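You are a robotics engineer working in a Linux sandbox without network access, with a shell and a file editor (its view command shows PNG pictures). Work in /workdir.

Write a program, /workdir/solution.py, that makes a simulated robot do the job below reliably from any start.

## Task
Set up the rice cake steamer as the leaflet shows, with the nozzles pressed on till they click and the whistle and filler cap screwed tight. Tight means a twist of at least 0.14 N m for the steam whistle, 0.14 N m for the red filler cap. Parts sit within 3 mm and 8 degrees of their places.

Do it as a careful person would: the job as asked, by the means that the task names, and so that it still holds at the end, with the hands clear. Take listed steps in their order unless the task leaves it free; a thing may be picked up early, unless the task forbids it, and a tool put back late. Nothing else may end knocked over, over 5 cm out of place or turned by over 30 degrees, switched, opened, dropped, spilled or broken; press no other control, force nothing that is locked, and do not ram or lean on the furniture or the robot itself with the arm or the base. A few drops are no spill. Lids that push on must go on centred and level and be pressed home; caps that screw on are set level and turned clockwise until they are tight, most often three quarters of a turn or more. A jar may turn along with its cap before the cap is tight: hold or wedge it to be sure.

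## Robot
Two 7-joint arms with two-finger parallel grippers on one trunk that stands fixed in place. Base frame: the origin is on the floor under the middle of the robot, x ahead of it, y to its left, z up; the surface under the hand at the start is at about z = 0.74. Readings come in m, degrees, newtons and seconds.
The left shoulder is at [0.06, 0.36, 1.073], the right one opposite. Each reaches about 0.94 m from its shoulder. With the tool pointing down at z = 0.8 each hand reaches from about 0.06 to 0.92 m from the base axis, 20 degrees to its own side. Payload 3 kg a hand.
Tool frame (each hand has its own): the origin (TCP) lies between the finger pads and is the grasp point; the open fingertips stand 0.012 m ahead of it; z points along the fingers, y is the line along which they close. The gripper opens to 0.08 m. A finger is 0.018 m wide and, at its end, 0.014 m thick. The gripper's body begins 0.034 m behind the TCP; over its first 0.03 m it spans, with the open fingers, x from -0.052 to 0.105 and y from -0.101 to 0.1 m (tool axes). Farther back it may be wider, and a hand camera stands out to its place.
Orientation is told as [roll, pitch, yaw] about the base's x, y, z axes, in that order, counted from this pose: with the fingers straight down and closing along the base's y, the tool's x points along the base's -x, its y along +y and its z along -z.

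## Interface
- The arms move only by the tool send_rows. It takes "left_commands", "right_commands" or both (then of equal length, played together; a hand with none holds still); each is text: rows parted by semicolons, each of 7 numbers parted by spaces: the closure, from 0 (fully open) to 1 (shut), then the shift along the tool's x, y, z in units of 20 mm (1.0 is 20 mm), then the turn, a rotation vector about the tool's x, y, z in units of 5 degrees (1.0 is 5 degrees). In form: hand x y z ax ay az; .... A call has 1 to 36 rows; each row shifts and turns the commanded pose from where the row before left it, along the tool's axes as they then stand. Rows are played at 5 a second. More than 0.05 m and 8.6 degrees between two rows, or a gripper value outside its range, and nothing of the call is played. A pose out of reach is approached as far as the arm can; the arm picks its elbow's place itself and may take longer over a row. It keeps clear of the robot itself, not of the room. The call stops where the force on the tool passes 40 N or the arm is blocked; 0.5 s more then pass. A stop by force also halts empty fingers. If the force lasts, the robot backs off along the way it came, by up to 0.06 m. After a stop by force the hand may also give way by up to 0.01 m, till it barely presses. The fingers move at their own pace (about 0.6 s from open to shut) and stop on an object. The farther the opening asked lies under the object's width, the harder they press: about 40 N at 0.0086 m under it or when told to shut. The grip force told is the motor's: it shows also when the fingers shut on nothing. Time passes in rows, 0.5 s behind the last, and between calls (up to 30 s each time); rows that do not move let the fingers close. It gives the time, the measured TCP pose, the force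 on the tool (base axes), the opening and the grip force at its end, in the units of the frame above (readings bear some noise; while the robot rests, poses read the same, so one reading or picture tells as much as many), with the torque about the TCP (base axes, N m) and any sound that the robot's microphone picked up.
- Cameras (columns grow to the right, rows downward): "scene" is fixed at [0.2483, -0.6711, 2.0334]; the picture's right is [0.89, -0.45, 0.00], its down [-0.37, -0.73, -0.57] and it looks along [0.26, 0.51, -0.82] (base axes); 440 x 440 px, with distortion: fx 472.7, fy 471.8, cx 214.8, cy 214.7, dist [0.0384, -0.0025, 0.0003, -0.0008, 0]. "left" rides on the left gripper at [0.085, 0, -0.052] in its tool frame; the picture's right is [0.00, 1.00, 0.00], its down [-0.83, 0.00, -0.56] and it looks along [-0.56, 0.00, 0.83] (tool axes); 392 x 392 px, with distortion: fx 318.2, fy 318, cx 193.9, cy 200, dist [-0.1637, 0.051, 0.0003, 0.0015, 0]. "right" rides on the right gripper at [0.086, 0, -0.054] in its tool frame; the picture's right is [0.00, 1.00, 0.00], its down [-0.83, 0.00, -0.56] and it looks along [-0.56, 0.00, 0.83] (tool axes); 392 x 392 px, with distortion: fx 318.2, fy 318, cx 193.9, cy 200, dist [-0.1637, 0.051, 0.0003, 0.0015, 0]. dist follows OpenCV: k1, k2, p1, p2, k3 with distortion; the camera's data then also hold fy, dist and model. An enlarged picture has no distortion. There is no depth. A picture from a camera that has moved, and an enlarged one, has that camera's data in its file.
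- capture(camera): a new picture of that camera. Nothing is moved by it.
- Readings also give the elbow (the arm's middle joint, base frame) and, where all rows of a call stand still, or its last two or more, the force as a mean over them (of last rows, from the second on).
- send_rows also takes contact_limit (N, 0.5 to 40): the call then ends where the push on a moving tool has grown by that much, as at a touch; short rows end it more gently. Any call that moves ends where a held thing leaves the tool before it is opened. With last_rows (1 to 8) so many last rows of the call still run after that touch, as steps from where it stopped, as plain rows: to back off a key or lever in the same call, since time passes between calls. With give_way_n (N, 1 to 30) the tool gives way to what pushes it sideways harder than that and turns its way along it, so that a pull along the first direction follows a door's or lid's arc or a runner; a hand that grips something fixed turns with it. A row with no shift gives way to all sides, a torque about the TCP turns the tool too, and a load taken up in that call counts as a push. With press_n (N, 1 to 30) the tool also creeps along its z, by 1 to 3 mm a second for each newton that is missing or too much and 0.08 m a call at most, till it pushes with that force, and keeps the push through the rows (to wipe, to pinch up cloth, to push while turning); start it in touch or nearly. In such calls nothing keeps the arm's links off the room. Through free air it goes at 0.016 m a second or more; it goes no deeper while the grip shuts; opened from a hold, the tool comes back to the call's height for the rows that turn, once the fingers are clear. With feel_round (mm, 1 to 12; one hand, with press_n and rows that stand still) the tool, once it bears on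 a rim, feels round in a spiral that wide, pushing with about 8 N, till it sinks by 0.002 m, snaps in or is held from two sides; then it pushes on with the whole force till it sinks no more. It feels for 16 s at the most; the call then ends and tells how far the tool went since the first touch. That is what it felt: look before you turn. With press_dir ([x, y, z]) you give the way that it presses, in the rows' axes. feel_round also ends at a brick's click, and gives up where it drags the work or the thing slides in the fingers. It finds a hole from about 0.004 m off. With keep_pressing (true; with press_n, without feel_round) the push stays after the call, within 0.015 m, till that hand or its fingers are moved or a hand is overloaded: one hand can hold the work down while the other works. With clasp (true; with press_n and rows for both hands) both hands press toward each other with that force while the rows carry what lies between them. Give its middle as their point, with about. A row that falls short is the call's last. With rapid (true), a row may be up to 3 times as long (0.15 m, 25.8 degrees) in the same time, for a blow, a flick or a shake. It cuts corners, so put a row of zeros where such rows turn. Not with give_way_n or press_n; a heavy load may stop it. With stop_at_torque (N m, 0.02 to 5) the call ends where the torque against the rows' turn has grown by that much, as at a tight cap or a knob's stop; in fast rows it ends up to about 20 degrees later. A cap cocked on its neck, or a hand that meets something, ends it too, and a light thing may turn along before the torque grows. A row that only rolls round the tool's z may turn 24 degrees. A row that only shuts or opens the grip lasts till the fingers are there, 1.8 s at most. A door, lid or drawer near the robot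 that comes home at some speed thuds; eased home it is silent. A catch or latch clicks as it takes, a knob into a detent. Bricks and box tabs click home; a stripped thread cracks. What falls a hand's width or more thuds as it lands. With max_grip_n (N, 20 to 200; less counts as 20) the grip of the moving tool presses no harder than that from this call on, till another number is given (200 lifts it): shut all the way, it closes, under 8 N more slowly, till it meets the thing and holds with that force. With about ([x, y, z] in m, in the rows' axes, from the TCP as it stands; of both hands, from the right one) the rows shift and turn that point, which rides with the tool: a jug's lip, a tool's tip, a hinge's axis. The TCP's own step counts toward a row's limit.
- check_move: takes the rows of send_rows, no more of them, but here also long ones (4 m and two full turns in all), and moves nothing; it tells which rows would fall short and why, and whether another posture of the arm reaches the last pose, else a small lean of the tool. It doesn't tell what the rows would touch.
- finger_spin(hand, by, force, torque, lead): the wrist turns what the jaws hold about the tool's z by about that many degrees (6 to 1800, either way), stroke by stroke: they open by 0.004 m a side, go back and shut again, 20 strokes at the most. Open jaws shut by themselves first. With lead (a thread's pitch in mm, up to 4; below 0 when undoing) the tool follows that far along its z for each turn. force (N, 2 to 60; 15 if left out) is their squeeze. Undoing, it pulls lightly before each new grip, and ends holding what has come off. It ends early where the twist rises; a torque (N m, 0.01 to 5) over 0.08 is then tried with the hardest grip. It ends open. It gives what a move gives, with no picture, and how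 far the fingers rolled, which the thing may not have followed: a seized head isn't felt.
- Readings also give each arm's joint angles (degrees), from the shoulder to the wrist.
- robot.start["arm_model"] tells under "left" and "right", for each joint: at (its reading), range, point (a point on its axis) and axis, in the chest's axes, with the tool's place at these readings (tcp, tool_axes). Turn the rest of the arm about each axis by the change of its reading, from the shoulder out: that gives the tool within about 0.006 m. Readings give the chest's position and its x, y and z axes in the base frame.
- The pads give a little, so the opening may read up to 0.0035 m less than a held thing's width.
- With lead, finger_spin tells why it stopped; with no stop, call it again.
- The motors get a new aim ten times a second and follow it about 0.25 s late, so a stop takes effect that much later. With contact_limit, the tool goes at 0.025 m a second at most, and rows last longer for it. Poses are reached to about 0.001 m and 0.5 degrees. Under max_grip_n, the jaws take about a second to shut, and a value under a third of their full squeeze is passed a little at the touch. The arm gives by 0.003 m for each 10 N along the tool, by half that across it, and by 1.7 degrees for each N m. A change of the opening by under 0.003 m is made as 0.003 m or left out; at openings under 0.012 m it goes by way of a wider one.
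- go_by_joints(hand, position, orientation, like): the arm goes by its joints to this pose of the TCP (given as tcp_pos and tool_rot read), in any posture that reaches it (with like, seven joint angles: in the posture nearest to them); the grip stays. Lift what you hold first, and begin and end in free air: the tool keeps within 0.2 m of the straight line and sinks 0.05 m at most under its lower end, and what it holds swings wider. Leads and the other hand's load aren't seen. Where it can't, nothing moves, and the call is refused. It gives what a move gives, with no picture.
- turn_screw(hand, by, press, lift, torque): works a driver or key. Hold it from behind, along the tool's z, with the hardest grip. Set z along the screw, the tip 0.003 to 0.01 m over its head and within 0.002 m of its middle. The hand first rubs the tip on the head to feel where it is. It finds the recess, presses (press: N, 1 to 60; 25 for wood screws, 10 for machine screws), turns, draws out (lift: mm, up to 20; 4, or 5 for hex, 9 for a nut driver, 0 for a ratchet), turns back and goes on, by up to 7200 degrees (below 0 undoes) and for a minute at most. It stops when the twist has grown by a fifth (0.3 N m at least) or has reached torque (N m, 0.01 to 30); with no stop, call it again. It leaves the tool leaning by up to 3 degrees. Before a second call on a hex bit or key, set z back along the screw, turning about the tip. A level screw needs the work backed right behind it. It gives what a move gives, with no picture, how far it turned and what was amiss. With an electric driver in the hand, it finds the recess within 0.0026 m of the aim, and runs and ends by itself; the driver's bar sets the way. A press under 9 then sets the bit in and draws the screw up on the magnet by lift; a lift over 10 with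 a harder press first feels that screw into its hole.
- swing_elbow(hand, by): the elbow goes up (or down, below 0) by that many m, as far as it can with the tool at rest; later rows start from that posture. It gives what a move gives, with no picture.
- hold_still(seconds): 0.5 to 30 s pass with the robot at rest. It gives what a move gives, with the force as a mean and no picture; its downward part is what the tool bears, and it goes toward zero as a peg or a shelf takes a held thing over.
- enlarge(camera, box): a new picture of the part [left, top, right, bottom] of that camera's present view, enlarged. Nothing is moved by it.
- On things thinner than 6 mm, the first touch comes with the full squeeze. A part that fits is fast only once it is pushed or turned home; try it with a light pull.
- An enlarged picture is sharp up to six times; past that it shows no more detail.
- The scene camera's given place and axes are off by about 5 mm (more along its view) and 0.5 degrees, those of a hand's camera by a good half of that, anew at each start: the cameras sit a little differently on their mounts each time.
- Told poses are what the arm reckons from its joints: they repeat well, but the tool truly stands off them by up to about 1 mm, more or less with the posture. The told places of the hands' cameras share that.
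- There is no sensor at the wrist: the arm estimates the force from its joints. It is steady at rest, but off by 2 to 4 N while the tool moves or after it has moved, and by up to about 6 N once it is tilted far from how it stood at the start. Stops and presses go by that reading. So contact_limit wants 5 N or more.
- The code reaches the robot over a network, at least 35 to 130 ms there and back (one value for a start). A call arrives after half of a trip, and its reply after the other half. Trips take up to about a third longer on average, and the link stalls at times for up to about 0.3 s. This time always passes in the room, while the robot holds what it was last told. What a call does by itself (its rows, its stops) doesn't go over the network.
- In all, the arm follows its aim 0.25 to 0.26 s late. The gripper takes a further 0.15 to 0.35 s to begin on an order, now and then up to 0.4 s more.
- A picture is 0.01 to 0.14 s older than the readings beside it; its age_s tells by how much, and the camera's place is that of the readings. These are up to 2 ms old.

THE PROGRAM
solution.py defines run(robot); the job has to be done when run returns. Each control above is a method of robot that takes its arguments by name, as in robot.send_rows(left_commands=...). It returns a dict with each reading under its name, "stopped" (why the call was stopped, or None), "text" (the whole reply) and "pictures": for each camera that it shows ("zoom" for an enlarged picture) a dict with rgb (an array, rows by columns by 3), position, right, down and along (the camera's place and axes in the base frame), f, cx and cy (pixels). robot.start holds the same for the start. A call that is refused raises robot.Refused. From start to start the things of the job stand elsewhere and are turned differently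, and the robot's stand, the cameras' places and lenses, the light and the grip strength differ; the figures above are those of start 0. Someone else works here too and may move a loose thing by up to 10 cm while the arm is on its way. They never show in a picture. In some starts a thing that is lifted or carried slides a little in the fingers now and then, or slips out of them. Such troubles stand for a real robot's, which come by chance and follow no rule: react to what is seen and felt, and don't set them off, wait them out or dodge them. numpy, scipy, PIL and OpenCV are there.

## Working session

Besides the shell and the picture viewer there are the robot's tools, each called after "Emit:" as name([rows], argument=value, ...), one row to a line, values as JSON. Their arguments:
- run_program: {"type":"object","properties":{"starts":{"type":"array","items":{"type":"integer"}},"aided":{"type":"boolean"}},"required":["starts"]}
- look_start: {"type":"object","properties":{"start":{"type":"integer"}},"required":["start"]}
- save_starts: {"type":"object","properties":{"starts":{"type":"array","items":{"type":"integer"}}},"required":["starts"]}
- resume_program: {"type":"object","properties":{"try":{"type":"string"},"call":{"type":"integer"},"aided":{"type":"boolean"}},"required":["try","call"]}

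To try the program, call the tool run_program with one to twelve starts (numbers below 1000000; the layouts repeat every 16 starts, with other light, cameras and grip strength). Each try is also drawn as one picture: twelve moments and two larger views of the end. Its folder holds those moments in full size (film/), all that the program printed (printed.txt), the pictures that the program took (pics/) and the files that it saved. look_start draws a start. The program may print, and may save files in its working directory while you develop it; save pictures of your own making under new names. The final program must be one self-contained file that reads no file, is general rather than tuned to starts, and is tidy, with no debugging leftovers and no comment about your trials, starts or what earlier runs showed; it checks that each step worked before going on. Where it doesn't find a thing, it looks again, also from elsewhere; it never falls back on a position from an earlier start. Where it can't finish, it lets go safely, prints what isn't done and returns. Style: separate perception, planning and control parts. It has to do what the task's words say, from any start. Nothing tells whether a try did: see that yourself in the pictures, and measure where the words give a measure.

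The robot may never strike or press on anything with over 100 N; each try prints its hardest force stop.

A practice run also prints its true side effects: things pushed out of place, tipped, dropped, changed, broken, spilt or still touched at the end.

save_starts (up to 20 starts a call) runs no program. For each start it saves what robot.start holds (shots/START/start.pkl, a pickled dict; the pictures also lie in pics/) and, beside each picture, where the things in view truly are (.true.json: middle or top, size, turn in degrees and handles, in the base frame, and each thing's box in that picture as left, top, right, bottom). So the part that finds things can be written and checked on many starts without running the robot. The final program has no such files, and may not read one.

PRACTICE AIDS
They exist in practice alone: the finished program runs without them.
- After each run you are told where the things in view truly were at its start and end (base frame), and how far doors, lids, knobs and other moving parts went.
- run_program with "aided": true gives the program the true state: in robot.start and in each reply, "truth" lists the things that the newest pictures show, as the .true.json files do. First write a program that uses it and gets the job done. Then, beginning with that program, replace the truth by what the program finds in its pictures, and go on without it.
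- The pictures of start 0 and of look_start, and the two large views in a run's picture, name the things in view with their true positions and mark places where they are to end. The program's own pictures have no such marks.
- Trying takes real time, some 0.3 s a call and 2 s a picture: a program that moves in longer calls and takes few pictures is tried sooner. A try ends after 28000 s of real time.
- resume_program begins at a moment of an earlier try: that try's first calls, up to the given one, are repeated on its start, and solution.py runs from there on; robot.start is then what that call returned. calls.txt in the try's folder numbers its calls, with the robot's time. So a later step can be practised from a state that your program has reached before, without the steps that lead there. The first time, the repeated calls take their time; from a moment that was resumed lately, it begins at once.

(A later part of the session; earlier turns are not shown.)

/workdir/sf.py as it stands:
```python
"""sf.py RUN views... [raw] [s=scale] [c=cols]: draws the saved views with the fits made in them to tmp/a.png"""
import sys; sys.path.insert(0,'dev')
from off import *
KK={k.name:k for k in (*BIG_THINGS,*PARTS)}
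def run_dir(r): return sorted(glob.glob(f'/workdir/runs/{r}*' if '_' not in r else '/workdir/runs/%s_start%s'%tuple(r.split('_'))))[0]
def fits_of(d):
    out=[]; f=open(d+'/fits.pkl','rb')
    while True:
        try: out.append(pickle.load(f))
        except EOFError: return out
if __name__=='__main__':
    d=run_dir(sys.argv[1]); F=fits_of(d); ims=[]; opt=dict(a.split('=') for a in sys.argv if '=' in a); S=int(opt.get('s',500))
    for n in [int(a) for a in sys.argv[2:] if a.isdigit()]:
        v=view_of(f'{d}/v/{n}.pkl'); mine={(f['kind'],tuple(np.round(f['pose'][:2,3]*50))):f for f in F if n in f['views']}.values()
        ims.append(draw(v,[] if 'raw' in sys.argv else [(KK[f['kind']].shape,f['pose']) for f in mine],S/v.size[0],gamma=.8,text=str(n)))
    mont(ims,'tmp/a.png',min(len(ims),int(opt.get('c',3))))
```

```bash
cd /workdir && cat src/30_find.py src/25_locate.py
```

```text
def bodies(things, *left_out):
    return [thing.body for thing in things if thing not in left_out]


def overlaps(part, things):
    """Whether the part's core lies inside one of the things, so that it can't be true."""
    core = part.kind.shape.middle + 0.4 * (part.kind.shape.corners - part.kind.shape.middle)
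    return any(shape.distance(transform(inverse(pose) @ part.pose, core)).min() < 0 for shape, pose in bodies(things))


def find_table(views):
    """The outline of the green table top."""
    points = []
    for view in views:
        green = cv2.morphologyEx(np.uint8(view.has(GREEN)), cv2.MORPH_OPEN, disc(4))
        for contour in cv2.findContours(green, cv2.RETR_EXTERNAL, cv2.CHAIN_APPROX_SIMPLE)[0]:
            if cv2.contourArea(contour) > 0.05 * green.size:
                points.extend(view.at_height(contour[:, 0], TABLE_Z)[:, :2])
    return cv2.convexHull(np.float32(points))[:, 0].astype(float) if points else None


def unblocked(view, others=()):
    blocked = sum(view.outline(*body) for body in [*view.blockers, *others])
    return cv2.dilate(blocked, disc(5)) == 0


def tint_map(tint, views, table, others, height, cell):
    """A grid of places over the table, and whether each has the tint: from -1 (no) over 0 (unseen) to 1 (yes)."""
    corner = table.min(0) - 0.05
    places = corner + cell * np.stack(np.indices(np.int32((np.ptp(table, axis=0) + 0.1) / cell)), -1)
    votes = np.zeros((*places.shape[:2], 2))
    for view in views:
        pixels = view.project(np.dstack([places, np.full(places.shape[:2], height)]))
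        layers = np.dstack([view.has(tint), unblocked(view, others)]).astype(np.uint8)
        tinted, free = np.moveaxis(sample(layers, pixels), 2, 0) * view.inside(pixels)
        votes += np.dstack([tinted * free, free])
    on_table = cv2.fillConvexPoly(np.zeros(places.shape[:2]), np.int32((table - corner) / cell)[:, ::-1].copy(), 1)
    return places, np.float32(on_table * (2 * votes[..., 0] - votes[..., 1]) / (votes[..., 1] + 0.01))


def big_guesses(kind, views, table, others, foot):
    """The poses, with the foot at that height, at which a big thing's top best covers a patch of its tint.

    The leaflet's patch has no end at the back, where its face rises.
    """
    cell, (ahead, half_x, half_y, top) = 4 * MM, np.multiply(kind.face, MM)
    places, patches = tint_map(kind.tint, views, table, others, foot + top, cell)
    offsets = cell * (np.stack(np.indices((121, 121)), -1) - 60)
    best, yaws = np.full(patches.shape, -1.0), np.zeros(patches.shape)
    for yaw in range(0, 360 if kind is LEAFLET else 180, 2):
        local = offsets @ turn(Z, yaw)[:2, :2]
        beyond = (np.abs(local) - (half_x, half_y)).max(2)
        inside, around = beyond < 0, (beyond > 0) & (beyond < 14 * MM) & ((local[..., 0] < 0) | (kind is not LEAFLET))
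        score = cv2.filter2D(patches, -1, inside / inside.sum() - around / around.sum(), borderType=cv2.BORDER_CONSTANT)
        yaws[score > best], best = yaw, np.maximum(best, score)
    for _ in range(3):
        peak = np.unravel_index(best.argmax(), best.shape)
        for yaw in yaws[peak], yaws[peak] + 180:
            yield shift(*places[peak], foot) @ turn(Z, yaw) @ shift(-ahead)
        best[length(places - places[peak]) < 0.06] = -1


def fit_big(kind, guess, views, others, search):
    """Fits a big thing to all the views. Its support is told view by view, as the cameras' places are a little off."""
    sway = 3 if kind is LID else 0
    fit = fit_edges(kind.shape, guess, views, freedom((9, 9, 0), (0, 0, 3)), search, others, 4 * MM)
    for slack in (8, 5, 3) if tilt_of(guess) > 1 else (3,):
        fit = fit_edges(kind.shape, fit.pose, views, freedom((3, 3, 3), (sway, sway, 1)), 0, others, slack * MM)
    singly = [fit_edges(kind.shape, fit.pose, [view], freedom((2, 2, 1), (0, 0, 0.3)), 0, others, 3 * MM)
              for view in views]
    count = sum(each.count for each in singly)
    return Fit(fit.pose, sum(each.support * each.count for each in singly) / max(count, 200), count)


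def shifted_guesses(kind, guesses, views, others):
    """The poses round the guesses at which most edges show, as a lid askew on the boiler makes one patch with it."""
    moves = itertools.product(guesses, range(-56, 57, 28), (-28, 0, 28), range(-18, 19, 6))
    fits = [fit_edges(kind.shape, guess @ shift(x * MM, y * MM) @ turn(Z, yaw), views, freedom((9, 9, 0), (0, 0, 3)),
                      14 * MM, others, 4 * MM) for guess, x, y, yaw in moves]
    return [fit.pose for fit in sorted(fits, key=lambda fit: -fit.support)[:4]]


def find_big(kind, views, table, others, rests):
    """A big thing that has the height over the table and the tilt of one of the rests, or None."""
    best = Fit(None)
    for rest in rests:
        guesses = list(big_guesses(kind, views, table, others, TABLE_Z + rest[2, 3]))
        if rest is LID_ON_RIM:
            guesses += shifted_guesses(kind, guesses[:2], views, others)
        for guess, search in itertools.product(guesses, (14 * MM, 0)):
            best = likeliest([best, fit_big(kind, guess @ shift(z=-rest[2, 3]) @ rest, views, others, search)])
            if best.support > 0.85:
                break
        if best.support > 0.75:
            break
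    return Thing(kind, best.pose) if best.support > 0.55 else None


@dataclass
class Spot:
    """A patch of a view that has the tint of a part."""
    view: View
    pixel: np.ndarray
    area: float
    tints: list


class PartFinder:
    """Accounts for what the views show on the table, part by part."""

    def __init__(self, views, table, things):
        self.views, self.things = views, []
        self.least_sureness = 0.6 - 0.0125 * len(views)     # the more views, the less a part can hide elsewhere
        self.unexplained = {view: unblocked(view) & self.over_table(view, table) for view in views}
        self.patterned = {view: self.patterns_on_lid(view, things) for view in views}
        for thing in things:
            self.add(thing)

    @staticmethod
    def over_table(view, table):
        places = view.at_height(np.stack(np.indices(view.size[::-1])[::-1], -1)[::8, ::8], TABLE_Z)[..., :2]
        inward = unit(np.roll(table, -1, 0) - table)[:, ::-1] * (-1, 1)
        inside = (places @ inward.T - np.sum(table * inward, 1)).min(2) > 15 * MM
        return cv2.resize(np.uint8(inside), tuple(view.size), interpolation=cv2.INTER_NEAREST) > 0

    @staticmethod
    def patterns_on_lid(view, things):
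        """Where the lid's plain top shows edges close together: no tint tells a steel part from it."""
        patterned = np.zeros(view.size[::-1], np.uint8)
        for lid in (thing for thing in things if thing.kind is LID):
            grown = disc(min(4.5 * MM / view.pixel_size(lid.middle), 14))
            plate = cv2.erode(view.outline(Shape(boxes=LID.shape.boxes[0] / MM), lid.pose), grown)
            posts = cv2.dilate(view.outline(Shape(LID.shape.cones / MM), lid.pose), grown)
            edges = cv2.morphologyEx(view.lab[..., 0], cv2.MORPH_GRADIENT, disc(1)) > 4
            patterned = cv2.morphologyEx(edges * plate * (1 - posts), cv2.MORPH_CLOSE, grown)
            patterned = cv2.morphologyEx(patterned, cv2.MORPH_OPEN, grown)
        return patterned > 0

    def add(self, thing):
        self.things.append(thing)
        for view in self.views:
            covered = cv2.dilate(view.outline(*thing.body), disc(min(3 * MM / view.pixel_size(thing.middle), 12))) > 0
            if thing.kind in BIG_THINGS:
                covered &= ~self.patterned[view]
            self.unexplained[view] &= ~covered if thing.kind is LEAFLET else ~(covered & view.has(thing.kind.tint))

    def spots(self, view):
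        tints = {kind.tint for kind in PARTS}
        pixel = view.pixel_size(view.at_height(view.size / 2, TABLE_Z))
        odd = np.uint8(self.unexplained[view] & np.any([view.has(tint) for tint in tints], 0))
        depth = cv2.distanceTransform(cv2.morphologyEx(odd, cv2.MORPH_CLOSE, disc(1.6 * MM / pixel)), cv2.DIST_L2, 5)
        labels = cv2.connectedComponents(np.uint8(depth > 2 * MM / pixel))[1]
        for label, box in enumerate(find_objects(labels), 1):
            patch = labels[box] == label
            if depth[box][patch].max() > 3.5 * MM / pixel:
                middle = np.mean(np.nonzero(patch), 1) + (box[0].start, box[1].start)
                present = [tint for tint in tints if view.has(tint)[box][patch].mean() > 0.2]
                yield Spot(view, middle[::-1], patch.sum() * pixel ** 2, present)

    def floors_under(self, spot):
        """The heights of the surfaces on which what shows at the spot may rest."""
        floors = [TABLE_Z]
        for thing in (thing for thing in self.things if thing.kind in (LID, RACK, CAP, NOZZLE)):
            top = transform(thing.pose, thing.kind.shape.corners)[:, 2].max()
            if thing.kind.face:
                top = thing.pose[2, 3] + thing.kind.face[3] * MM
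            points = np.array([spot.view.at_height(spot.pixel, top + rise) - rise * Z for rise in (0.005, 0.04)])
            near = thing.kind.shape.distance(transform(inverse(thing.pose), points)).min() < 15 * MM
            if near and min(abs(top - floor) for floor in floors) > 8 * MM:
                floors.append(top)
        return floors

    def guesses(self, spot, upright):
        """The upright, or else the tipped, parts whose outlines best cover the spot."""
        guesses = [guess for kind in self.wanted() if kind.tint in spot.tints
                   for floor in self.floors_under(spot) for tilt in kind.rests if (tilt == 0) == upright
                   for guess in self.best_bearings(spot, kind, shift(z=floor) @ resting(kind.shape, tilt))]
        guesses.sort(key=lambda guess: -guess[0])
        return [thing for score, thing in guesses[:8] if score > 0.4 * guesses[0][0] > 0]

    def best_bearings(self, spot, kind, rest):
        """The scores and parts for the two turns of the resting part that best cover the spot."""
        view, height = spot.view, transform(rest, kind.shape.middle)[2]
        centre = view.at_height(spot.pixel, height)
        pixel = view.pixel_size(centre)
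        half, play = int(1.3 * kind.shape.radius / pixel), int((0.7 * kind.shape.radius + 8 * MM) / pixel)
        corner = np.int32(spot.pixel) - half
        tinted, free, green = self.windows(view, kind, corner - play, 2 * (half + play))
        evidence, tried = np.float32(tinted * free - 0.4 * green - 0.15), []
        for bearing in range(0, 360, 15) if 1 < tilt_of(rest) < 179 else (0,):
            pose = shift(*centre[:2]) @ turn(Z, bearing) @ rest
            outline = np.float32(view.outline(kind.shape, pose, corner, 2 * half))
            _, score, _, place = cv2.minMaxLoc(cv2.matchTemplate(evidence, outline, cv2.TM_CCORR))
            pose = shift(*view.at_height(spot.pixel + place - play, height) - centre) @ pose
            if kind.shape.dots:
                shifts = 0.8 * MM * np.array(list(itertools.product(range(-8, 9), range(-8, 9), [0])))
                dots = dottedness(kind.shape, pose, view, shifts)
                score *= 0.3 + dots.max()
                pose = shift(*shifts[dots.argmax()]) @ pose if dots.max() > 0.6 else pose
            tried.append((score, Thing(kind, pose)))
        scores = np.array([score for score, _ in tried])
        peaks = np.flatnonzero(scores >= np.max([np.roll(scores, step) for step in (-2, -1, 1, 2)], 0))
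        return [tried[i] for i in peaks[np.argsort(-scores[peaks])][:2]]

    def windows(self, view, kind, corner, size):
        """In a square of the view: the pixels of the part's tint, the unexplained ones, and the table's."""
        return [cv2.warpAffine(mask.view(np.uint8), np.c_[np.eye(2), -corner], (size, size), flags=cv2.INTER_NEAREST)
                for mask in (view.has(kind.tint), self.unexplained[view], view.has(GREEN))]

    def likeness(self, kind, fit, view):
        """How much the view looks like the part at the fitted pose, from 0 to 1."""
        middle = transform(fit.pose, kind.shape.middle)
        pixel = view.pixel_size(middle)
        half = int((1.3 * kind.shape.radius + 5 * MM) / pixel)
        corner = np.int32(view.project(middle)) - half
        tinted, free, green = self.windows(view, kind, corner, 2 * half)
        away = cv2.distanceTransform(1 - view.outline(kind.shape, fit.pose, corner, 2 * half), cv2.DIST_L2, 3)
        inside, around = away == 0, (away > 1.5) & (away < 1.5 + 3 * MM / pixel)
        coloured = min(((tinted * free)[inside].sum() + 5) / (0.3 * free[inside].sum() + 5), 1)
        filled = (1 - green[inside].mean()) * coloured * fit.count / (fit.count + 5)
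        dots = 0.55 + 0.6 * dottedness(kind.shape, fit.pose, view)[0] if kind.shape.dots else 1
        return np.sqrt(fit.support * filled) * (1 - (tinted * free)[around].mean()) * dots

    def confirm(self, guess, first):
        """Fits a part, guessed from one view, to all the views. Gives how sure that is, and the part."""
        def fitted(pose, view, spin=0):
            """The fit that looks most like the part, as a shiny one shows edges that are none."""
            ways = freedom((4, 4, 0), (0, 0, spin))
            tries = [fit_edges(kind.shape, pose, [view], ways, search * MM, others, slack * MM)
                     for search, slack in ((6, 2), (0, 2), (0, 0.7))]
            return max(tries, key=lambda fit: self.likeness(kind, fit, view))

        kind, others = guess.kind, bodies(self.things)
        fits = {first: fitted(guess.pose, first, 10)}
        found = Thing(kind, fits[first].pose)
        if fits[first].count < 15 or self.likeness(kind, fits[first], first) < 0.35:
            return 0, found
        for view in self.views:
            if view is not first and view.shows(found.middle[None], others, 20)[0]:
                fits[view] = fitted(found.pose, view)
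        normal, pull, rays = np.outer(Z, Z) / 4, np.zeros(3), []
        for view, fit in fits.items():
            ray = unit(found.middle - view.eye)
            rays.append((np.eye(3) - np.outer(ray, ray), fit.pose[:3, 3] - found.pose[:3, 3]))
            normal, pull = normal + rays[-1][0], pull + rays[-1][0] @ rays[-1][1]
        move = np.linalg.solve(normal, pull)
        scatter = np.mean([length(across @ (offset - move)) ** 2 for across, offset in rays]) / (8 * MM) ** 2
        likeness = np.average([self.likeness(kind, fit, view) for view, fit in fits.items()],
                              weights=[fit.count for fit in fits.values()])
        if abs(move[2]) < 4 * MM:
            move = np.linalg.solve(normal[:2, :2], pull[:2])
        return likeness * np.exp(-scatter), Thing(kind, shift(*move) @ found.pose)

    def sureness(self, guess):
        """Like confirm, for a part that is expected at a place; it starts from the nearest view that shows it."""
        for view in sorted(self.views, key=lambda view: view.pixel_size(guess.middle)):
            if len(Trace(*guess.body, view, bodies(self.things)).points) >= 15:
                return self.confirm(guess, view)
        return 0, guess

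    def wanted(self):
        return [kind for kind in PARTS if sum(thing.kind is kind for thing in self.things) < len(kind.seats)]

    def stands(self, kind):
        """The poses in which a long part may lean on its seat, or the pusher stand in the rack."""
        for thing in self.things:
            if thing.kind is RACK and kind is PUSHER:
                yield from (thing.pose @ shift(x * MM, 0, 4 * MM) for x in RACK_HOLES)
            if thing.kind is LID and thing.bottom > TABLE_Z + 0.05:
                for lean in kind.leans:
                    yield from leanings(thing.pose @ shift(*np.multiply(kind.seats[0], MM)), lean)

    def lying_on_rack(self, kind):
        """Poses of a wooden rod along the lines where its edges best show on the rack, from which no tint tells it."""
        rest, ways = resting(kind.shape, kind.rests[1]), freedom((5, 5, 0), (0, 0, 3))
        for rack in (thing for thing in self.things if thing.kind is RACK):
            view = max(self.views, key=lambda view: Trace(*rack.body, view, bodies(self.things, rack)).share)
            guesses = [rack.pose @ shift(x * MM, 0, RACK.face[3] * MM) @ turn(Z, bearing) @ rest
                       for x in range(-90, 91, 30) for bearing in range(0, 180, 5)]
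            fits = [fit_edges(kind.shape, guess, [view], ways, 15 * MM) for guess in guesses]
            for fit in sorted(fits, key=lambda fit: -fit.support * fit.count)[:3]:
                yield from (fit.pose @ inverse(rest) @ shift(along * MM) @ turn(Z, end) @ rest
                            for along in range(-32, 33, 8) for end in (0, 180))

    def find(self):
        """The parts that show besides the known things."""
        known = len(self.things)
        for kind, places in (WHISTLE, self.stands), (PUSHER, self.stands), (PUSHER, self.lying_on_rack):
            tried = [self.sureness(Thing(kind, pose)) for pose in places(kind)] if kind in self.wanted() else []
            sureness, part = max(tried, key=lambda each: each[0], default=(0, None))
            if sureness > 0.7:
                self.add(part)
        while self.wanted() and self.explain_spots():
            pass
        return self.things[known:]

    def explain_spots(self):
        """Adds the parts that the spots surely are, and then the likeliest others. Tells whether there were any."""
        before, doubtful = len(self.things), []
        spots = [spot for view in self.views for spot in self.spots(view)]
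        for spot in sorted(spots, key=lambda spot: (not spot.view.inside(spot.pixel, 40), -spot.area)):
            ray = spot.view.ray(spot.pixel)
            if any(length(np.cross(ray, thing.middle - spot.view.eye)) < 0.8 * thing.kind.shape.radius
                   for thing in self.things[before:]):
                continue
            for guess in (guess for upright in (True, False) for guess in self.guesses(spot, upright)):
                sureness, part = self.confirm(guess, spot.view)
                if sureness > 0.8 and not overlaps(part, self.things):
                    self.add(part)
                    break
                doubtful.append((sureness + 0.04 * (tilt_of(part.pose) < 1), part))
        sure = len(self.things)
        for sureness, part in sorted(doubtful, key=lambda each: -each[0]):
            alone = all(length(part.middle - other.middle) > 0.05 for other in self.things[sure:])
            possible = part.kind in self.wanted() and not overlaps(part, self.things)
            if sureness > self.least_sureness and alone and possible:
                self.add(part)
        return len(self.things) > before
def stitched(tiles):
    """One picture out of enlarged tiles of the same view."""
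    focal = tiles[0]['f']
    scales = [focal / tile['f'] for tile in tiles]
    centres = [np.array([tile['cx'], tile['cy']]) * scale for tile, scale in zip(tiles, scales)]
    centre = np.max(centres, 0)
    ends = [centre - c + np.multiply(t['rgb'].shape[1::-1], s) for t, s, c in zip(tiles, scales, centres)]
    width, height = np.max(ends, 0).astype(int)
    rgb = np.zeros((height, width, 3), np.uint8)
    for i, (tile, scale, own) in enumerate(zip(tiles, scales, centres)):
        placing = np.c_[scale * np.eye(2), centre - own + (scale - 1) / 2]
        cv2.warpAffine(np.ascontiguousarray(tile['rgb'], np.uint8), placing, (width, height), rgb,
                       borderMode=cv2.BORDER_TRANSPARENT if i else cv2.BORDER_REPLICATE)
    return {'rgb': rgb, 'f': focal, 'cx': centre[0], 'cy': centre[1]}


def camera_mount(pictures, opening):
    """The hand camera's true pose in the tool's frame, from where it sees the finger pads."""
    pads, views = pad_edges(opening), [View(picture, NOMINAL_MOUNT) for picture in pictures]
    toward = unit(-NOMINAL_MOUNT[:3, 3])
    axes = np.c_[Y, np.cross(toward, Y), toward]
    rough = max((fit_edges(pads, shift(*toward * depth * MM), views, freedom((4, 4, 2), (0.3,) * 3, axes), 11 * MM)
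                 for depth in range(-11, 12, 2)), key=lambda fit: fit.support * fit.count)
    fit = fit_edges(pads, rough.pose, views, freedom((4, 4, 4), (1, 1, 1), axes), slack=0.7 * MM)
    return inverse(fit.pose) @ NOMINAL_MOUNT if fit.support > 0.6 else None


def leanings(pose, lean=5):
    """The poses of a part that leans to any side, in a holder or on something."""
    return [pose @ shift(z=12 * MM) @ turn(Z, side) @ turn(Y, lean) @ shift(z=-12 * MM) for side in range(0, 360, 45)]


def gap(thing, others):
    """About how far the thing is from the nearest of the (shape, pose) bodies."""
    points = transform(thing.pose, thing.kind.shape.surface(6 * MM))
    return min((shape.distance(transform(inverse(pose), points)).min() for shape, pose in others), default=np.inf)


def locate(thing, views, others, search=8 * MM):
    """Where a resting thing is. It is taken to have moved, or even to lean, only if that fits clearly better."""
    def fitted(guesses, search, tilt=0.3):
        ways = freedom((5, 5, max(tilt - 2, 1)), (tilt, tilt, 4))
        return likeliest(fit_edges(thing.kind.shape, guess, views, ways, search, others) for guess in guesses)

    best, middle, lying = fitted([thing.pose], 0), shift(*thing.middle), 10 < tilt_of(thing.pose) < 170
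    if best.support < 0.93:
        swings = (0, -7, 7, -14, 14) if lying else (0,)
        moved = fitted([middle @ turn(Z, swing) @ inverse(middle) @ thing.pose for swing in swings], search)
        best = moved if moved.support > best.support + 0.04 else best
    if best.support < 0.8 and thing.kind.leans and not lying:
        leaning = fitted([thing.pose, *leanings(thing.pose)], search, 3)
        best = leaning if leaning.support > best.support + 0.12 else best
    if best.support < 0.62 and thing.kind in PARTS and gap(Thing(thing.kind, best.pose), others) < 5 * MM:
        propped = fitted(leanings(best.pose, 12) + leanings(best.pose, 26), search, 5)
        best = propped if propped.support > max(best.support + 0.15, 0.65) else best
    return best


def is_seated(thing, view, others):
    """Whether a part that should be on its seat shows there, neither too high nor askew."""
    kind, ways = thing.kind, freedom((2, 2, 1), (1.5, 1.5, 0))
    guesses = [thing.pose] + leanings(thing.pose) * (kind is WHISTLE)
    fit = likeliest(fit_edges(kind.shape, guess, [view], ways, search, others)
                    for guess in guesses for search in (0, 3 * MM))
    aside = np.cross((fit.pose - thing.pose)[:3, 3], unit(thing.middle - view.eye))
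    shows = fit.support > 0.6 and (not kind.shape.dots or dottedness(kind.shape, fit.pose, view)[0] > 0.4)
    leans = kind is PUSHER and length(transform(fit.pose - thing.pose, 2 * kind.shape.middle)[:2]) > 4 * MM
    return shows and length(aside) < 4 * MM and tilt_of(fit.pose) < 8 and not leans


def locate_lid(level, view, others):
    """Where the lid is on the boiler: down in it, about as in this pose, or riding on its rim."""
    rough = likeliest(fit_edges(LID.shape, level @ ride, [view], freedom((5, 5, 1), (0.3, 0.3, 4)), search, others)
                      for ride in (np.eye(4), *LID_RIDES) for search in (0, 8 * MM))
    return fit_edges(LID.shape, rough.pose, [view], freedom((3, 3, 3), (3, 3, 1)), 0, others, 3 * MM)


def locate_held(thing, view, tool, others):
    """Where a held thing is. It is taken to have slid, or even swung, between the pads only if that fits better."""
    def fitted(guess, shifts=(3, 3, 1), turns=(0.5, 0.5, 0.5), search=8 * MM, slack=1.5 * MM):
        ways = freedom(shifts, turns, tool[:3, [0, 2, 1]])
        return fit_edges(thing.kind.shape, guess, [view], ways, search, others, slack)

    def worth(fit):
        return fit.support * min(fit.count / max(steady.count, 1), 1)

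    steady = fitted(thing.pose, (0.5, 0.2, 0.5), search=0, slack=MM)
    slid = max((fitted(shift(z=-sunk * MM) @ thing.pose) for sunk in (0, 7, 14)), key=worth)
    angles = range(-18, 19, 2) if thing.kind is LID else (0, -4, 4, -10, 10, -18, 18)
    swings = [turn(Y, angle) for angle in angles] + [turn(X, -7), turn(X, 7)]
    swung = max((fitted(tool @ swing @ inverse(tool) @ thing.pose, turns=(1, 3, 5)) for swing in swings), key=worth)
    return (steady, slid, swung)[np.argmax([worth(steady), worth(slid) - 0.06, worth(swung) - 0.09])]


def is_reversed(thing, view):
    """Whether the view shows that a part with two like ends lies the other way round than was thought."""
    for pose in (thing.pose, thing.flipped) if thing.kind.bore else ():
        eye = transform(inverse(pose), view.eye)
        radius, height = np.multiply(thing.kind.bore, MM)
        if 0.55 < -unit(eye)[2] <= (0.93 if height else 1):     # a sunken edge shows only from aside
            far_side = pose @ turn(Z, heading(-eye) - 70)
            arcs = np.array([circle(0, 0, height, radius + out * MM, 154)[:60] for out in np.arange(0.9, -4.1, -0.15)])
            colours = sample(view.lab, view.project(transform(far_side, arcs))).reshape(len(arcs), 10, 6, 3).mean(2)
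            steps = length(colours[4:] - colours[:-4]).mean(1)
            return (steps[:9].max() > 1.6 * np.median(steps[12:]) + 1.2) != (pose is thing.pose)
    return False
```

```bash
cd /workdir && cat src/12_kinds.py && cat tsurv.py && cat dev/trace.py
```

```text
@dataclass(eq=False)
class Kind:
    """A sort of thing. Its frame has z up along its axis and the origin under its foot. Given in mm."""
    name: str
    shape: Shape
    tint: tuple
    face: tuple = ()            # big things: (x, half length, half width, z) of what shows from above
    rests: tuple = (0,)         # the tilts in which it can lie on a level surface
    bore: tuple = ()            # (radius, height) of an edge in its foot, if both ends have the same outline
    sway: float = 10            # the tilt from which it comes back to standing; 0 if it needs a holder
    leans: tuple = ()           # the tilts in which it can stand aslant in a holder or on a thread
    grips: tuple = ()           # (height, width) of the places where the pads can hold it
    grip_axis: tuple = (0, 0)
    seats: tuple = ()           # (x, y, z) of its places, on the lid or (the lid's own) on the boiler
    sinks: float = 0            # how far it goes down from meeting its place to being home
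    enters: float = 6           # under which height over its home it must first bear, if it has gone in
    fixing: str = 'set'         # 'set', 'press' or 'screw'
    travel: float = 0           # how far it goes down in being pressed or screwed on
    pitch: float = 0            # of its thread


@dataclass(eq=False)
class Thing:
    kind: Kind
    pose: np.ndarray

    @property
    def body(self):
        return self.kind.shape, self.pose

    @property
    def middle(self):
        return transform(self.pose, self.kind.shape.middle)

    @property
    def bottom(self):
        return transform(self.pose, self.kind.shape.corners)[:, 2].min()

    @property
    def flipped(self):
        return self.pose @ shift(*2 * self.kind.shape.middle) @ turn(X, 180)


def resting(shape, tilt):
    """The pose in which the body, tilted about y, lies on the plane z = 0 with its middle over the origin."""
    pose = turn(Y, tilt)
    return shift(*-transform(pose, shape.middle)[:2], -transform(pose, shape.corners)[:, 2].min()) @ pose


def lid_shape():
    stubs = [(x, STUB_Y) for x in STUB_XS]
    posts = [(stub, [(5.8, 0), (5.8, 6.8), (4.3, 8.7)]) for stub in stubs]
    posts += [(KNOB, [(9, 0), (11.7, 12), (11.7, 22), (9.5, 25)]),
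              (NECK, [(11.55, 0), (11.55, 10), (10.3, 11.5)]),
              (TUBE, [(9.65, 0), (9.65, 30.1)]),
              (STUD, [(3.5, 0), (3.5, 8.5), (2.5, 10)])]
    rings = [(stub, z, r) for stub in stubs for z, r in ((0, 5.6), (8.7, 3.8))]
    rings += [(NECK, 0, 11.55), (NECK, 11.5, 9.8), (TUBE, 0, 9.65), (TUBE, 30.1, 9.65), (TUBE, 30.1, 7.45),
              (KNOB, 23.5, 11)]
    return Shape(cones=[cone for at, profile in posts for cone in lathe([(r, PLATE + z) for r, z in profile], *at)],
                 boxes=[(-134, 134, -69, 69, SKIRT, PLATE), (-128, 128, -63, 63, 0, SKIRT)],
                 rings=[(*at, PLATE + z, r) for at, z, r in rings],
                 lines=rectangle(134, 69, PLATE, 2))


def leaflet_shape():
    """A folded card: its face rises from the front edge at x = 0, and a prop stands behind it."""
    slope = np.tan(np.radians(60))
    steps = [(x, x + 12, -210, 210, max(x * slope - 10, 0), 5 + x * slope) for x in range(0, 165, 6)]
    sides = [(0, y, 5, 165, y, 5 + 165 * slope) for y in (-210, 210)]
    return Shape(boxes=[*steps, (165, 215, -210, 210, 0, 290), (10, 215, -210, 210, 0, 4)],
                 lines=[(0, -210, 5, 0, 210, 5), *sides])


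def turned_part(profile, rings, dots=None):
    return Shape(lathe(profile), rings=[(0, 0, z, r) for r, z in rings], dots=dots)


# Tints: the lowest and highest log(green / red), log(green / blue) and brightness.
GREEN = ((0.25, 0.0, 0), (2.0, 2.0, 1))
STEEL = ((-0.22, -0.3, 0), (0.2, 0.3, 1))
SILVER = ((-0.2, -0.25, 0.27), (0.2, 0.3, 1))
BRASS = ((-0.8, 0.68, 0.12), (0.15, 4.0, 1))
BAMBOO = ((-0.35, 0.35, 0.08), (0.15, 1.4, 1))
WOOD = ((-0.8, 0.2, 0.08), (-0.19, 0.95, 1))
RED = ((-4.0, -0.3, 0.15), (-0.8, 0.5, 1))
TINTS = (GREEN, STEEL, SILVER, BRASS, BAMBOO, WOOD, RED)
TABLE_HUE = (0.47, 0.36)        # the first two of these for the table in plain light

TABLE_Z = 0.74
SKIRT, PLATE, FOOT = 8, 10.3, 11.1      # heights on the lid: its rim's underside, its top, the feet of its parts
STUB_XS, STUB_Y = (-90, -30, 30, 90), -32
KNOB, NECK, STUD, TUBE = (0, 18), (-90, 33), (55, 33), (108, 36)
RACK_HOLES = (-100, -50, 0, 50, 100)

BOILER = Kind('boiler', tint=STEEL, face=(0, 132, 67, 85), shape=Shape(
    boxes=[(-132, 132, -67, 67, 0, 85), (-148, 148, -30, 30, 55, 75)],
    lines=rectangle(132, 67, 85, 6) + rectangle(129, 64, 85, 6)))
RACK = Kind('rack', tint=WOOD, face=(0, 125, 28, 24), shape=Shape(
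    boxes=[(-125, 125, -28, 28, 0, 24)], lines=rectangle(125, 28, 24, 2),
    rings=[(x, 0, 24, 5.9) for x in RACK_HOLES]))
LEAFLET = Kind('leaflet', leaflet_shape(), STEEL, face=(30, 30, 212, 5))
LID = Kind('lid', lid_shape(), STEEL, face=(0, 134, 69, PLATE),
           grips=((25, 23.4),), grip_axis=KNOB, seats=((0, 0, 85 - SKIRT),), sinks=SKIRT, enters=3.5)
CAP = Kind('filler cap',
           turned_part([(16.5, 0), (17.1, 1), (17.1, 13), (16.2, 14.2)], [(16.2, 14.2), (16.5, 0), (12.3, 0)]),
           RED, rests=(0, 90, 180), bore=(12.3, 0), sway=30, grips=((11, 34.2), (5, 34.2)),
           seats=((*NECK, FOOT),), sinks=10.5, enters=8, fixing='screw', travel=4, pitch=2)
WHISTLE = Kind('whistle',
               turned_part([(12.4, 0), (12.4, 12.1), (7.35, 12.1), (7.35, 56.1), (4, 60)],
                           [(12.3, 0), (12.3, 12.1), (4, 60), (7.35, 56.1), (4.3, 0)]),
               BRASS, rests=(0, 96.5), leans=(16, 28), grips=((44, 14.7),),
               seats=((*STUD, FOOT),), sinks=9, enters=7.5, fixing='screw', travel=3.5, pitch=1.2)
NOZZLE = Kind('nozzle',
              turned_part([(21, 0), (21, 3.5), (13.5, 3.5), (13.5, 15.5), (12.4, 18.5)],
                          [(21, 0), (21, 3.5), (12.4, 18.5), (7.4, 18.5), (7.4, 0)]),
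              BRASS, rests=(0, 120, 180), sway=45, grips=((13.8, 27), (17.5, 27), (2, 42)),
              seats=tuple((x, STUB_Y, FOOT) for x in STUB_XS), sinks=8, enters=8, fixing='press', travel=5.5)
STRAINER = Kind('strainer',
                turned_part([(4.6, 0), (5.7, 1.5), (5.7, 7), (12.8, 7), (12.8, 14), (11.8, 17)],
                            [(11.8, 17), (12.8, 7), (4.6, 0)], dots=(17, 9.2, 12)),
                SILVER, rests=(0, 41, 90, 180), grips=((15, 25.6), (10, 25.6)),
                seats=tuple((x, STUB_Y, FOOT + 11.5) for x in STUB_XS), sinks=7)
MOULD = Kind('mould', turned_part([(19, 0), (19, 72)], [(19, 72), (15.45, 72), (19, 0), (15.6, 0)]),
             BAMBOO, rests=(0, 90), bore=(14.3, 2), grips=((61, 38), (11, 38)),
             seats=tuple((x, STUB_Y, FOOT + 3.5) for x in STUB_XS), sinks=25)
PUSHER = Kind('pusher',
              turned_part([(4, 0), (5.45, 2), (5.45, 86), (7.5, 86), (8.9, 89), (8.9, 116), (7.5, 118)],
                          [(8.6, 116.7), (8.35, 87.8), (5.45, 2)]),
              WOOD, rests=(0, 88), sway=0, leans=(5,), grips=((104, 17.8),), seats=((*TUBE, FOOT),), sinks=29)
# A loose lid lies on the table or on the boiler's rim, or is propped up at an end or a side.
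LID_ON_RIM = shift(z=82 * MM)
LID_RESTS = [np.eye(4), LID_ON_RIM] + [
    shift(z=half * MM * np.sin(np.radians(tilt))) @ turn(axis, sign * tilt)
    for axis, half, tilt in ((Y, 128, 6), (X, 63, 12), (Y, 128, 22), (Y, 128, 32), (X, 63, 45)) for sign in (-1, 1)]
# How a mounted lid is raised and tilted if a side or an end of it comes up onto the boiler's rim.
LID_RIDES = [shift(z=SKIRT / 2 * MM) @ turn(axis, tilt) for axis, tilt in ((X, -3.6), (X, 3.6), (Y, -1.8), (Y, 1.8))]
BIG_THINGS = (LEAFLET, LID, BOILER, RACK)
PARTS = (CAP, WHISTLE, NOZZLE, STRAINER, MOULD, PUSHER)
STEPS = [(kind, seat) for kind in (LID, *PARTS) for seat in kind.seats]     # in the leaflet's order

FULL_OPENING = 0.08
PAD_MIDDLE = 3.5 * MM
FINGERS_DOWN = turn(Y, 180)
NOMINAL_MOUNT = shift(0.0862, 0, -0.0543) @ turn(Y, -34.23) @ turn(Z, 90)
PICTURE_SIZE = 392
PAD_BOXES = ((0, 262, 120, 382), (272, 262, 392, 382))     # where the open pads show in the hand's picture


def finger_boxes(opening):
    half = opening / 2 / MM
    return [(-x, x, *sorted((side * (half + y0), side * (half + y1))), z0, z1) for side in (-1, 1)
            for x, y0, y1, z0, z1 in ((9, 0, 14.5, -6, 12.3), (10, 7, 21, -14, -5), (11, 10, 27, -40, -13))]


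def pad_edges(opening):
    """The edges of the finger pads in the tool's frame."""
    half = opening / 2 / MM
    edges = [(8.75, 9.4, -5, 8.75, 9.4, 9), (-8.75, 1, -5.18, -8.75, 6.5, -5.18), (8.75, 1, 9.89, 8.75, 7.5, 9.89),
             (8, 8, -5.6, -8, 8, -5.6), (8.75, 1, -5.1, 8.75, 6.5, -5.1)]
    return Shape(boxes=[(-0.1, 0.1) * 3], lines=[(x0, side * (half + y0), z0, x1, side * (half + y1), z1)
                                                 for side in (-1, 1) for x0, y0, z0, x1, y1, z1 in edges])


GRIPPER_BODY = Shape(boxes=[(-22, 22, -102, 102, -100, -33), (-31, 31, -45, 45, -100, -70),
                            (-53, -20, -18, 18, -84, -44), (-38, 38, -86, 0, -155, -108), (-6, 6, 0, 104, -128, -100),
                            (72, 112, -16, 16, -76, -56), (78, 106, -16, 16, -82, -50), (82, 100, -16, 16, -86, -46),
                            (20, 60, -16, 16, -108, -72), (55, 90, -16, 16, -96, -60)],
                     cones=lathe([(47, -268), (47, -100)]))
WRIST_BALL = 0.07 * np.array([      # the lower half of a ball as thick as the arm
    (x, y, -np.sqrt(1 - x * x - y * y))
    for x, y in itertools.product(np.linspace(-0.99, 0.99, 11), repeat=2) if x * x + y * y < 1])
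"""tsurv.py part parts [pattern]: repeats the recorded surveys and lists what comes out differently"""
from sf import *
import re
CONF=[]
_c=PartFinder.confirm
def confirm2(self,guess,v):
    r=_c(self,guess,v); CONF.append(r); return r
PartFinder.confirm=confirm2
def surveys(pattern):
    for d in sorted(glob.glob('runs/'+pattern)):
        call=None
        for l in open(d+'/log.txt'):
            if m:=re.match(r'STATE (\d+) stock',l): call=int(m[1])
            if (m:=re.match(r'SURVEY (\d+) (\d+)',l)) and call is not None:
                yield d,call,int(m[1]),int(m[2]); call=None
def td(t): return '%s %s t%.0f'%(t.kind.name[:6],np.int32(t.middle*1e3),tilt_of(t.pose))
def redo(d,call,a,b):
    pl,sc=load_state(d[5:8]+'_'+d.split('start')[1],call); V=[view_of(f'{d}/v/{n}.pkl') for n in range(a,b+1)]; CONF.clear(); sc.survey(V); return sc,V
def same(t,o): return t.kind is o.kind and length(t.middle-o.middle)<.005 and angle_between(t.pose[:3,2],o.pose[:3,2])<12
if __name__=='__main__':
  for d,call,a,b in list(surveys(sys.argv[3] if len(sys.argv)>3 else '01[789]*'))[int(sys.argv[1])::int(sys.argv[2])]:
    t0=time.process_time(); sc,V=redo(d,call,a,b); old=[Thing(KK[k],p) for k,p in pickle.load(open(f'{d}/v/survey_{a}.pkl','rb'))]
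    sure=lambda t:max([s for s,p in CONF if p is t],default=1)
    new=['%s s%.2f'%(td(t),sure(t)) for t in sc.things if not any(same(t,o) for o in old)]; lost=[td(o) for o in old if not any(same(t,o) for t in sc.things)]
    low=['%s s%.2f'%(td(t),sure(t)) for t in sc.things if sure(t)<.7]
    print('DIFF' if new or lost or sc.missing() else 'LOW' if low else 'same',d[5:],call,a,'%.0fs'%(time.process_time()-t0),'+',new,'-',lost,'missing',[k.name for k in sc.missing()],'low',low,flush=True)
import pickle, time, os, sys
np.set_printoptions(precision=2,suppress=True,linewidth=200)
_LOG=open('log.txt','w'); CALLS=[0]; NV=[0]; TRUTH={}; NOW=[0]; J={}
def log(*a): print(*a,file=_LOG,flush=True)
def fmt(p): return '[%.1f %.1f %.1f]'%tuple(np.asarray(p)[:3]*1e3)
def dfmt(a,b):
    d=difference(a,b); return fmt(d)+'(%.1f %.1f %.1f)'%tuple(np.degrees(d[3:]))
def short(t): return t.replace('the force on the tool changed by as much as was asked','touch').replace("; the commanded pose now lies on the row's line, as far along as the tool got",'').replace('stopped in ','').replace(' (left hand)','').replace(' (right hand)','')
class Spy:
    def __init__(s,r): s.r=r; s.start=r.start; s.Refused=r.Refused
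    def __getattr__(s,n):
        f=getattr(s.r,n)
        def g(**k):
            try: r=f(**k)
            except s.Refused as e: log('  REFUSED',n,e); raise
            CALLS[0]+=1; NOW[0]=r.get('time',NOW[0])
            if n=='finger_spin' and 'fingers rolled' not in r:
                log('KEYS',list(r)); r['fingers rolled']=float(r['text'].split('fingers rolled:')[1].split()[0])
            if 'truth' in r: TRUTH['last']=r['truth']
            if n not in('enlarge','capture'):
                h=k.get('hand') or ('left' if 'left_commands' in k else 'right'); rows=k.get(h+'_commands','').count(';')+1
                extra=[l for l in r['text'].split('\n') if l.strip() and not l.startswith(('time','left_','right_','chest','left joints','right joints','stopped')) and 'stops so far' not in l]
                log('  #%d t%.0f %s %s n%d'%(CALLS[0],r['time'],n[:4],h[0],rows),*('%s=%s'%(a,b) for a,b in k.items() if 'commands' not in a and a not in('hand','press_dir','max_grip_n','position','orientation','like')),fmt(r[h+'_tcp_pos']),r[h+'_tool_rot'],'F',r[h+'_wrist_force'],'w%.1f/%.0f'%(r[h+'_gripper_width']*1e3,r[h+'_gripper_force']),'STOP:'+short(r['stopped']) if r['stopped'] else '',*extra,*(('from',J.get(h),'to',np.int32(r[h+'_joint angles']),fmt(k['position'])) if 'like' in k else ())); J[h]=np.int32(r[h+'_joint angles'])
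            return r
        return g
def keep(name,view,**extra):
    d=dict(png=cv2.imencode('.png',view.rgb[:,:,::-1])[1],f=view.focal,cx=view.centre[0]+.5,cy=view.centre[1]+.5,camera=view.camera,blockers=[(s.boxes/MM,p) for s,p in view.blockers[:1]],**extra)
    pickle.dump(d,open(name+'.pkl','wb'))
os.makedirs('v',exist_ok=True)
_view=Arm.view
def view(self,picture):
    v=_view(self,picture); NV[0]+=1; v.n=NV[0]; keep('v/%d'%v.n,v,tool=self.pose,truth=TRUTH.get('last')); return v
Arm.view=view
FITS=open('fits.pkl','wb'); KK={k.name:k for k in (*BIG_THINGS,*PARTS)}; SH={id(k.shape):k.name for k in KK.values()}
def _wrap(name):
    f=globals()[name]
    def g(thing,views,*a,**k):
        fit=f(thing,views,*a,**k); vs=[v.n for v in (views if isinstance(views,list) else [views])]
        others=a[1] if name=='locate_held' else a[0]
        pickle.dump(dict(fn=name,kind=thing.kind.name,guess=thing.pose,pose=fit.pose,views=vs,support=fit.support,caller=sys._getframe(1).f_code.co_name,others=[(SH[id(s)],p) for s,p in others if id(s) in SH]),FITS); FITS.flush()
        m=shift(*thing.kind.shape.middle); T=inverse(a[0]) if name=='locate_held' else np.eye(4)
        if sys._getframe(1).f_code.co_name!='refresh' or fit.support<.65: log('   ',name,thing.kind.name,vs,'s%.2f n%d'%(fit.support,fit.count),dfmt(T@fit.pose@m,T@thing.pose@m))
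        return fit
    globals()[name]=g
_wrap('locate'); _wrap('locate_held')
def save_state(job,tag=''):
    s=job.scene; w=job.worker; st=dict(table=s.table,things=[(t.kind.name,t.pose) for t in s.things],mounted=[(k.name,k.seats.index(seat),s.things.index(t),t in s.fast) for (k,seat),t in s.mounted.items()],first={k.name:v for k,v in s.first_seen.items()},side=w.arm.side,
        arms={h:{k:v for k,v in a.__dict__.items() if k not in('robot','chain')} for h,a in w.arms.items()})
    pickle.dump(st,open('v/state_%d.pkl'%CALLS[0],'wb')); log('STATE',CALLS[0],tag,'cpu %.0f'%time.process_time(),'real %.0f'%(time.time()-T0))
T0=time.time()
def _hook(cls,name,before=None,after=None):
    f=getattr(cls,name)
    def g(self,*a,**k):
        if before: before(self,*a,**k)
        try: r=f(self,*a,**k)
        except Trouble as e:
            if name in('do','review','set_down'): log('TROUBLE',name,e)
            raise
        if after: after(self,r,*a,**k)
        return r
    setattr(cls,name,g)
def tdesc(t): return '%s %s t%.0f'%(t.kind.name,fmt(t.middle),tilt_of(t.pose))
_hook(Job,'do',lambda j,k,s:save_state(j,'%s %d'%(k.name,k.seats.index(s))))
_hook(Job,'take_stock',lambda j,**k:save_state(j,'stock'))
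_hook(Job,'choose',None,lambda j,t,*a:log('PLAN',tdesc(t.thing),t.ending,t.grasp.side,'lean%.0f op%.0f c%.1f/%.1f'%(180-tilt_of(t.grasp.tool),t.grasp.opening*1e3,t.grasp.cost,t.cost)))
_hook(Scene,'refresh',None,lambda s,r,v:r and log('GONE',v.n,[tdesc(t) for t in r]))
_ls=is_seated
def is_seated(thing,view,others):
    fits=[]; fe=fit_edges
    globals()['fit_edges']=lambda *a,**k:fits.append(fe(*a,**k)) or fits[-1]
    try: r=_ls(thing,view,others)
    finally: globals()['fit_edges']=fe
    fit=max(fits,key=lambda f:f.support); m=shift(*thing.kind.shape.middle); who=sys._getframe(1).f_code.co_name; ok=bool(r)
    pickle.dump(dict(fn='seated',kind=thing.kind.name,guess=thing.pose,pose=fit.pose,views=[view.n],support=fit.support,caller=who+'-+'[ok],others=[(SH[id(s)],p) for s,p in others if id(s) in SH]),FITS); FITS.flush()
    log('    seated',who,ok,thing.kind.name,[view.n],'s%.2f n%d'%(fit.support,fit.count),dfmt(fit.pose@m,thing.pose@m)); return r
_ir=is_reversed
def is_reversed(t,v):
    r=_ir(t,v)
    if r: log('REVERSED',tdesc(t),v.n)
    return r
_hook(Worker,'review',None,lambda w,r:r or log('REVIEW changed',[(k.name,k.seats.index(s)) for k,s in w.scene.mounted]))
OLD=[]
def _surveyed(s,r,views):
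    log('SURVEY',views[0].n,views[-1].n,'missing',[k.name for k in s.missing()],'changed',[tdesc(t) for t in s.things if OLD and not any(k is t.kind and length(m-t.middle)<.006 for k,m in OLD)])
    pickle.dump([(t.kind.name,t.pose) for t in s.things],open('v/survey_%d.pkl'%views[0].n,'wb'))
_hook(Scene,'survey',lambda s,v:OLD.__setitem__(slice(None),[(t.kind,t.middle) for t in s.things]),_surveyed)
_hook(Worker,'insert',None,lambda w,r,g:log('INSERT',w.held.kind.name,r,dfmt(w.arm.pose@w.grasp.hold,g),'lean%.0f'%(180-tilt_of(w.arm.pose))))
_hook(Arm,'twist',None,lambda a,r,*x,**k:log('TWIST',np.array(r),'mean %.2f'%np.mean(r[-5:])))
_st=stitched
def stitched(tiles):
    d=max(angle_between(np.array(t[k]),np.array(tiles[-1][k])) for t in tiles for k in('along','right')); p=max(length(np.subtract(t['position'],tiles[-1]['position'])) for t in tiles)
    if d>.12 or p>.001: log('DRIFT',NV[0]+1,'%.2f deg %.2f mm'%(d,p*1e3))
    return _st(tiles)
def open_job(robot):
    spy=Spy(robot); st=None
    if robot.start.get('time',1)>0:
        folder,call,*more=open('/workdir/tmp/resume.txt').read().split(); spy.start=pickle.load(open(f'/workdir/runs/{folder}/v/start.pkl','rb')); st=pickle.load(open(f'/workdir/runs/{folder}/v/state_{call}.pkl','rb')); CALLS[0]=int(call)
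    pickle.dump(spy.start,open('v/start.pkl','wb')); job=Job(spy)
    if st:
        s=job.scene; s.table=st['table']; s.things=[Thing(KK[n],p) for n,p in st['things']]; s.mounted={(KK[n],KK[n].seats[j]):s.things[i] for n,j,i,f in st['mounted']}; s.fast={s.things[i] for n,j,i,f in st['mounted'] if f}; s.first_seen={KK[n]:v for n,v in st['first'].items()}
        for h,a in job.worker.arms.items(): a.__dict__.update(st['arms'][h])
        job.worker.arm=job.worker.arms[st['side']]
        if not more: job.take_stock=lambda **k:job.__dict__.pop('take_stock')
    return job
def run(robot):
    cv2.setNumThreads(1); job=open_job(robot); job.run(); job.report(); save_state(job,'end')
    import resource; log('RSS',resource.getrusage(resource.RUSAGE_SELF).ru_maxrss//1024)
```

```bash
cd /workdir && ls runs | tail -12 && grep -n -E "STATE|SURVEY|TROUBLE|INSERT|PLAN" runs/035_start95/log.txt | cut -c1-260 | head -70
```

```text
033_start81
033_start84
033_start86
034_start87
034_start89
034_start90
034_start92
034_start93
034_start95
034_start96
034_start97
035_start95
1:STATE 695 stock cpu 1 real 470
24:SURVEY 1 8 missing ['filler cap'] changed ['lid [634.7 82.0 845.7] t1']
39:SURVEY 1 16 missing ['filler cap'] changed []
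40:STATE 793 lid 0 cpu 249 real 804
45:PLAN lid [634.4 81.8 845.4] t1 mount left lean1 op32 c1.4/2.9
77:INSERT lid True [2.5 2.9 -3.1](-0.0 -0.3 1.7) lean1
81:TROUBLE do the lid does not sit where it should
83:STATE 854 stock cpu 255 real 895
104:SURVEY 26 33 missing ['filler cap'] changed []
119:SURVEY 26 41 missing ['filler cap'] changed []
120:STATE 952 lid 0 cpu 491 real 1237
124:PLAN lid [605.9 86.5 840.3] t0 mount left lean0 op32 c1.4/2.9
138:TROUBLE do the boiler is not where it was
140:STATE 984 stock cpu 494 real 1282
162:SURVEY 46 53 missing ['filler cap'] changed []
177:SURVEY 46 61 missing ['filler cap'] changed []
178:STATE 1082 lid 0 cpu 681 real 1548
182:PLAN lid [606.6 85.2 840.2] t0 mount left lean0 op32 c2.4/3.8
193:TROUBLE do the boiler is not where it was
195:STATE 1111 stock cpu 684 real 1581
216:SURVEY 66 73 missing ['filler cap'] changed []
231:SURVEY 66 81 missing ['filler cap'] changed []
232:STATE 1209 lid 0 cpu 875 real 1844
237:PLAN lid [608.1 84.7 840.1] t0 mount left lean0 op32 c2.4/3.8
248:TROUBLE do the boiler is not where it was
250:STATE 1238 stock cpu 878 real 1878
271:SURVEY 86 93 missing ['filler cap'] changed []
286:SURVEY 86 101 missing ['filler cap'] changed []
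287:STATE 1336 lid 0 cpu 1076 real 2154
291:PLAN lid [608.6 85.7 840.2] t0 mount right lean0 op32 c2.4/3.9
305:TROUBLE do the boiler is not where it was
307:STATE 1368 stock cpu 1079 real 2198
328:SURVEY 106 113 missing ['filler cap'] changed []
343:SURVEY 106 121 missing ['filler cap'] changed []
344:STATE 1466 lid 0 cpu 1276 real 2477
348:PLAN lid [605.6 86.5 840.3] t0 mount right lean0 op32 c2.5/3.9
377:INSERT lid True [0.2 0.4 -1.2](-0.0 0.0 0.3) lean0
381:STATE 1523 filler cap 0 cpu 1282 real 2548
382:TROUBLE do no filler cap is to be seen
384:STATE 1524 stock cpu 1282 real 2549
406:SURVEY 131 138 missing ['filler cap'] changed []
422:SURVEY 131 138 missing [] changed []
423:STATE 1593 filler cap 0 cpu 1312 real 2644
500:STATE 1665 whistle 0 cpu 1312 real 2869
507:PLAN whistle [714.6 -45.1 750.4] t96 set down right lean15 op48 c7.4/26.4
533:PLAN whistle [460.5 250.1 750.3] t97 mount left lean26 op24 c3.9/11.2
553:INSERT whistle True [0.3 -0.3 3.8](-0.1 -0.1 -0.1) lean70
```

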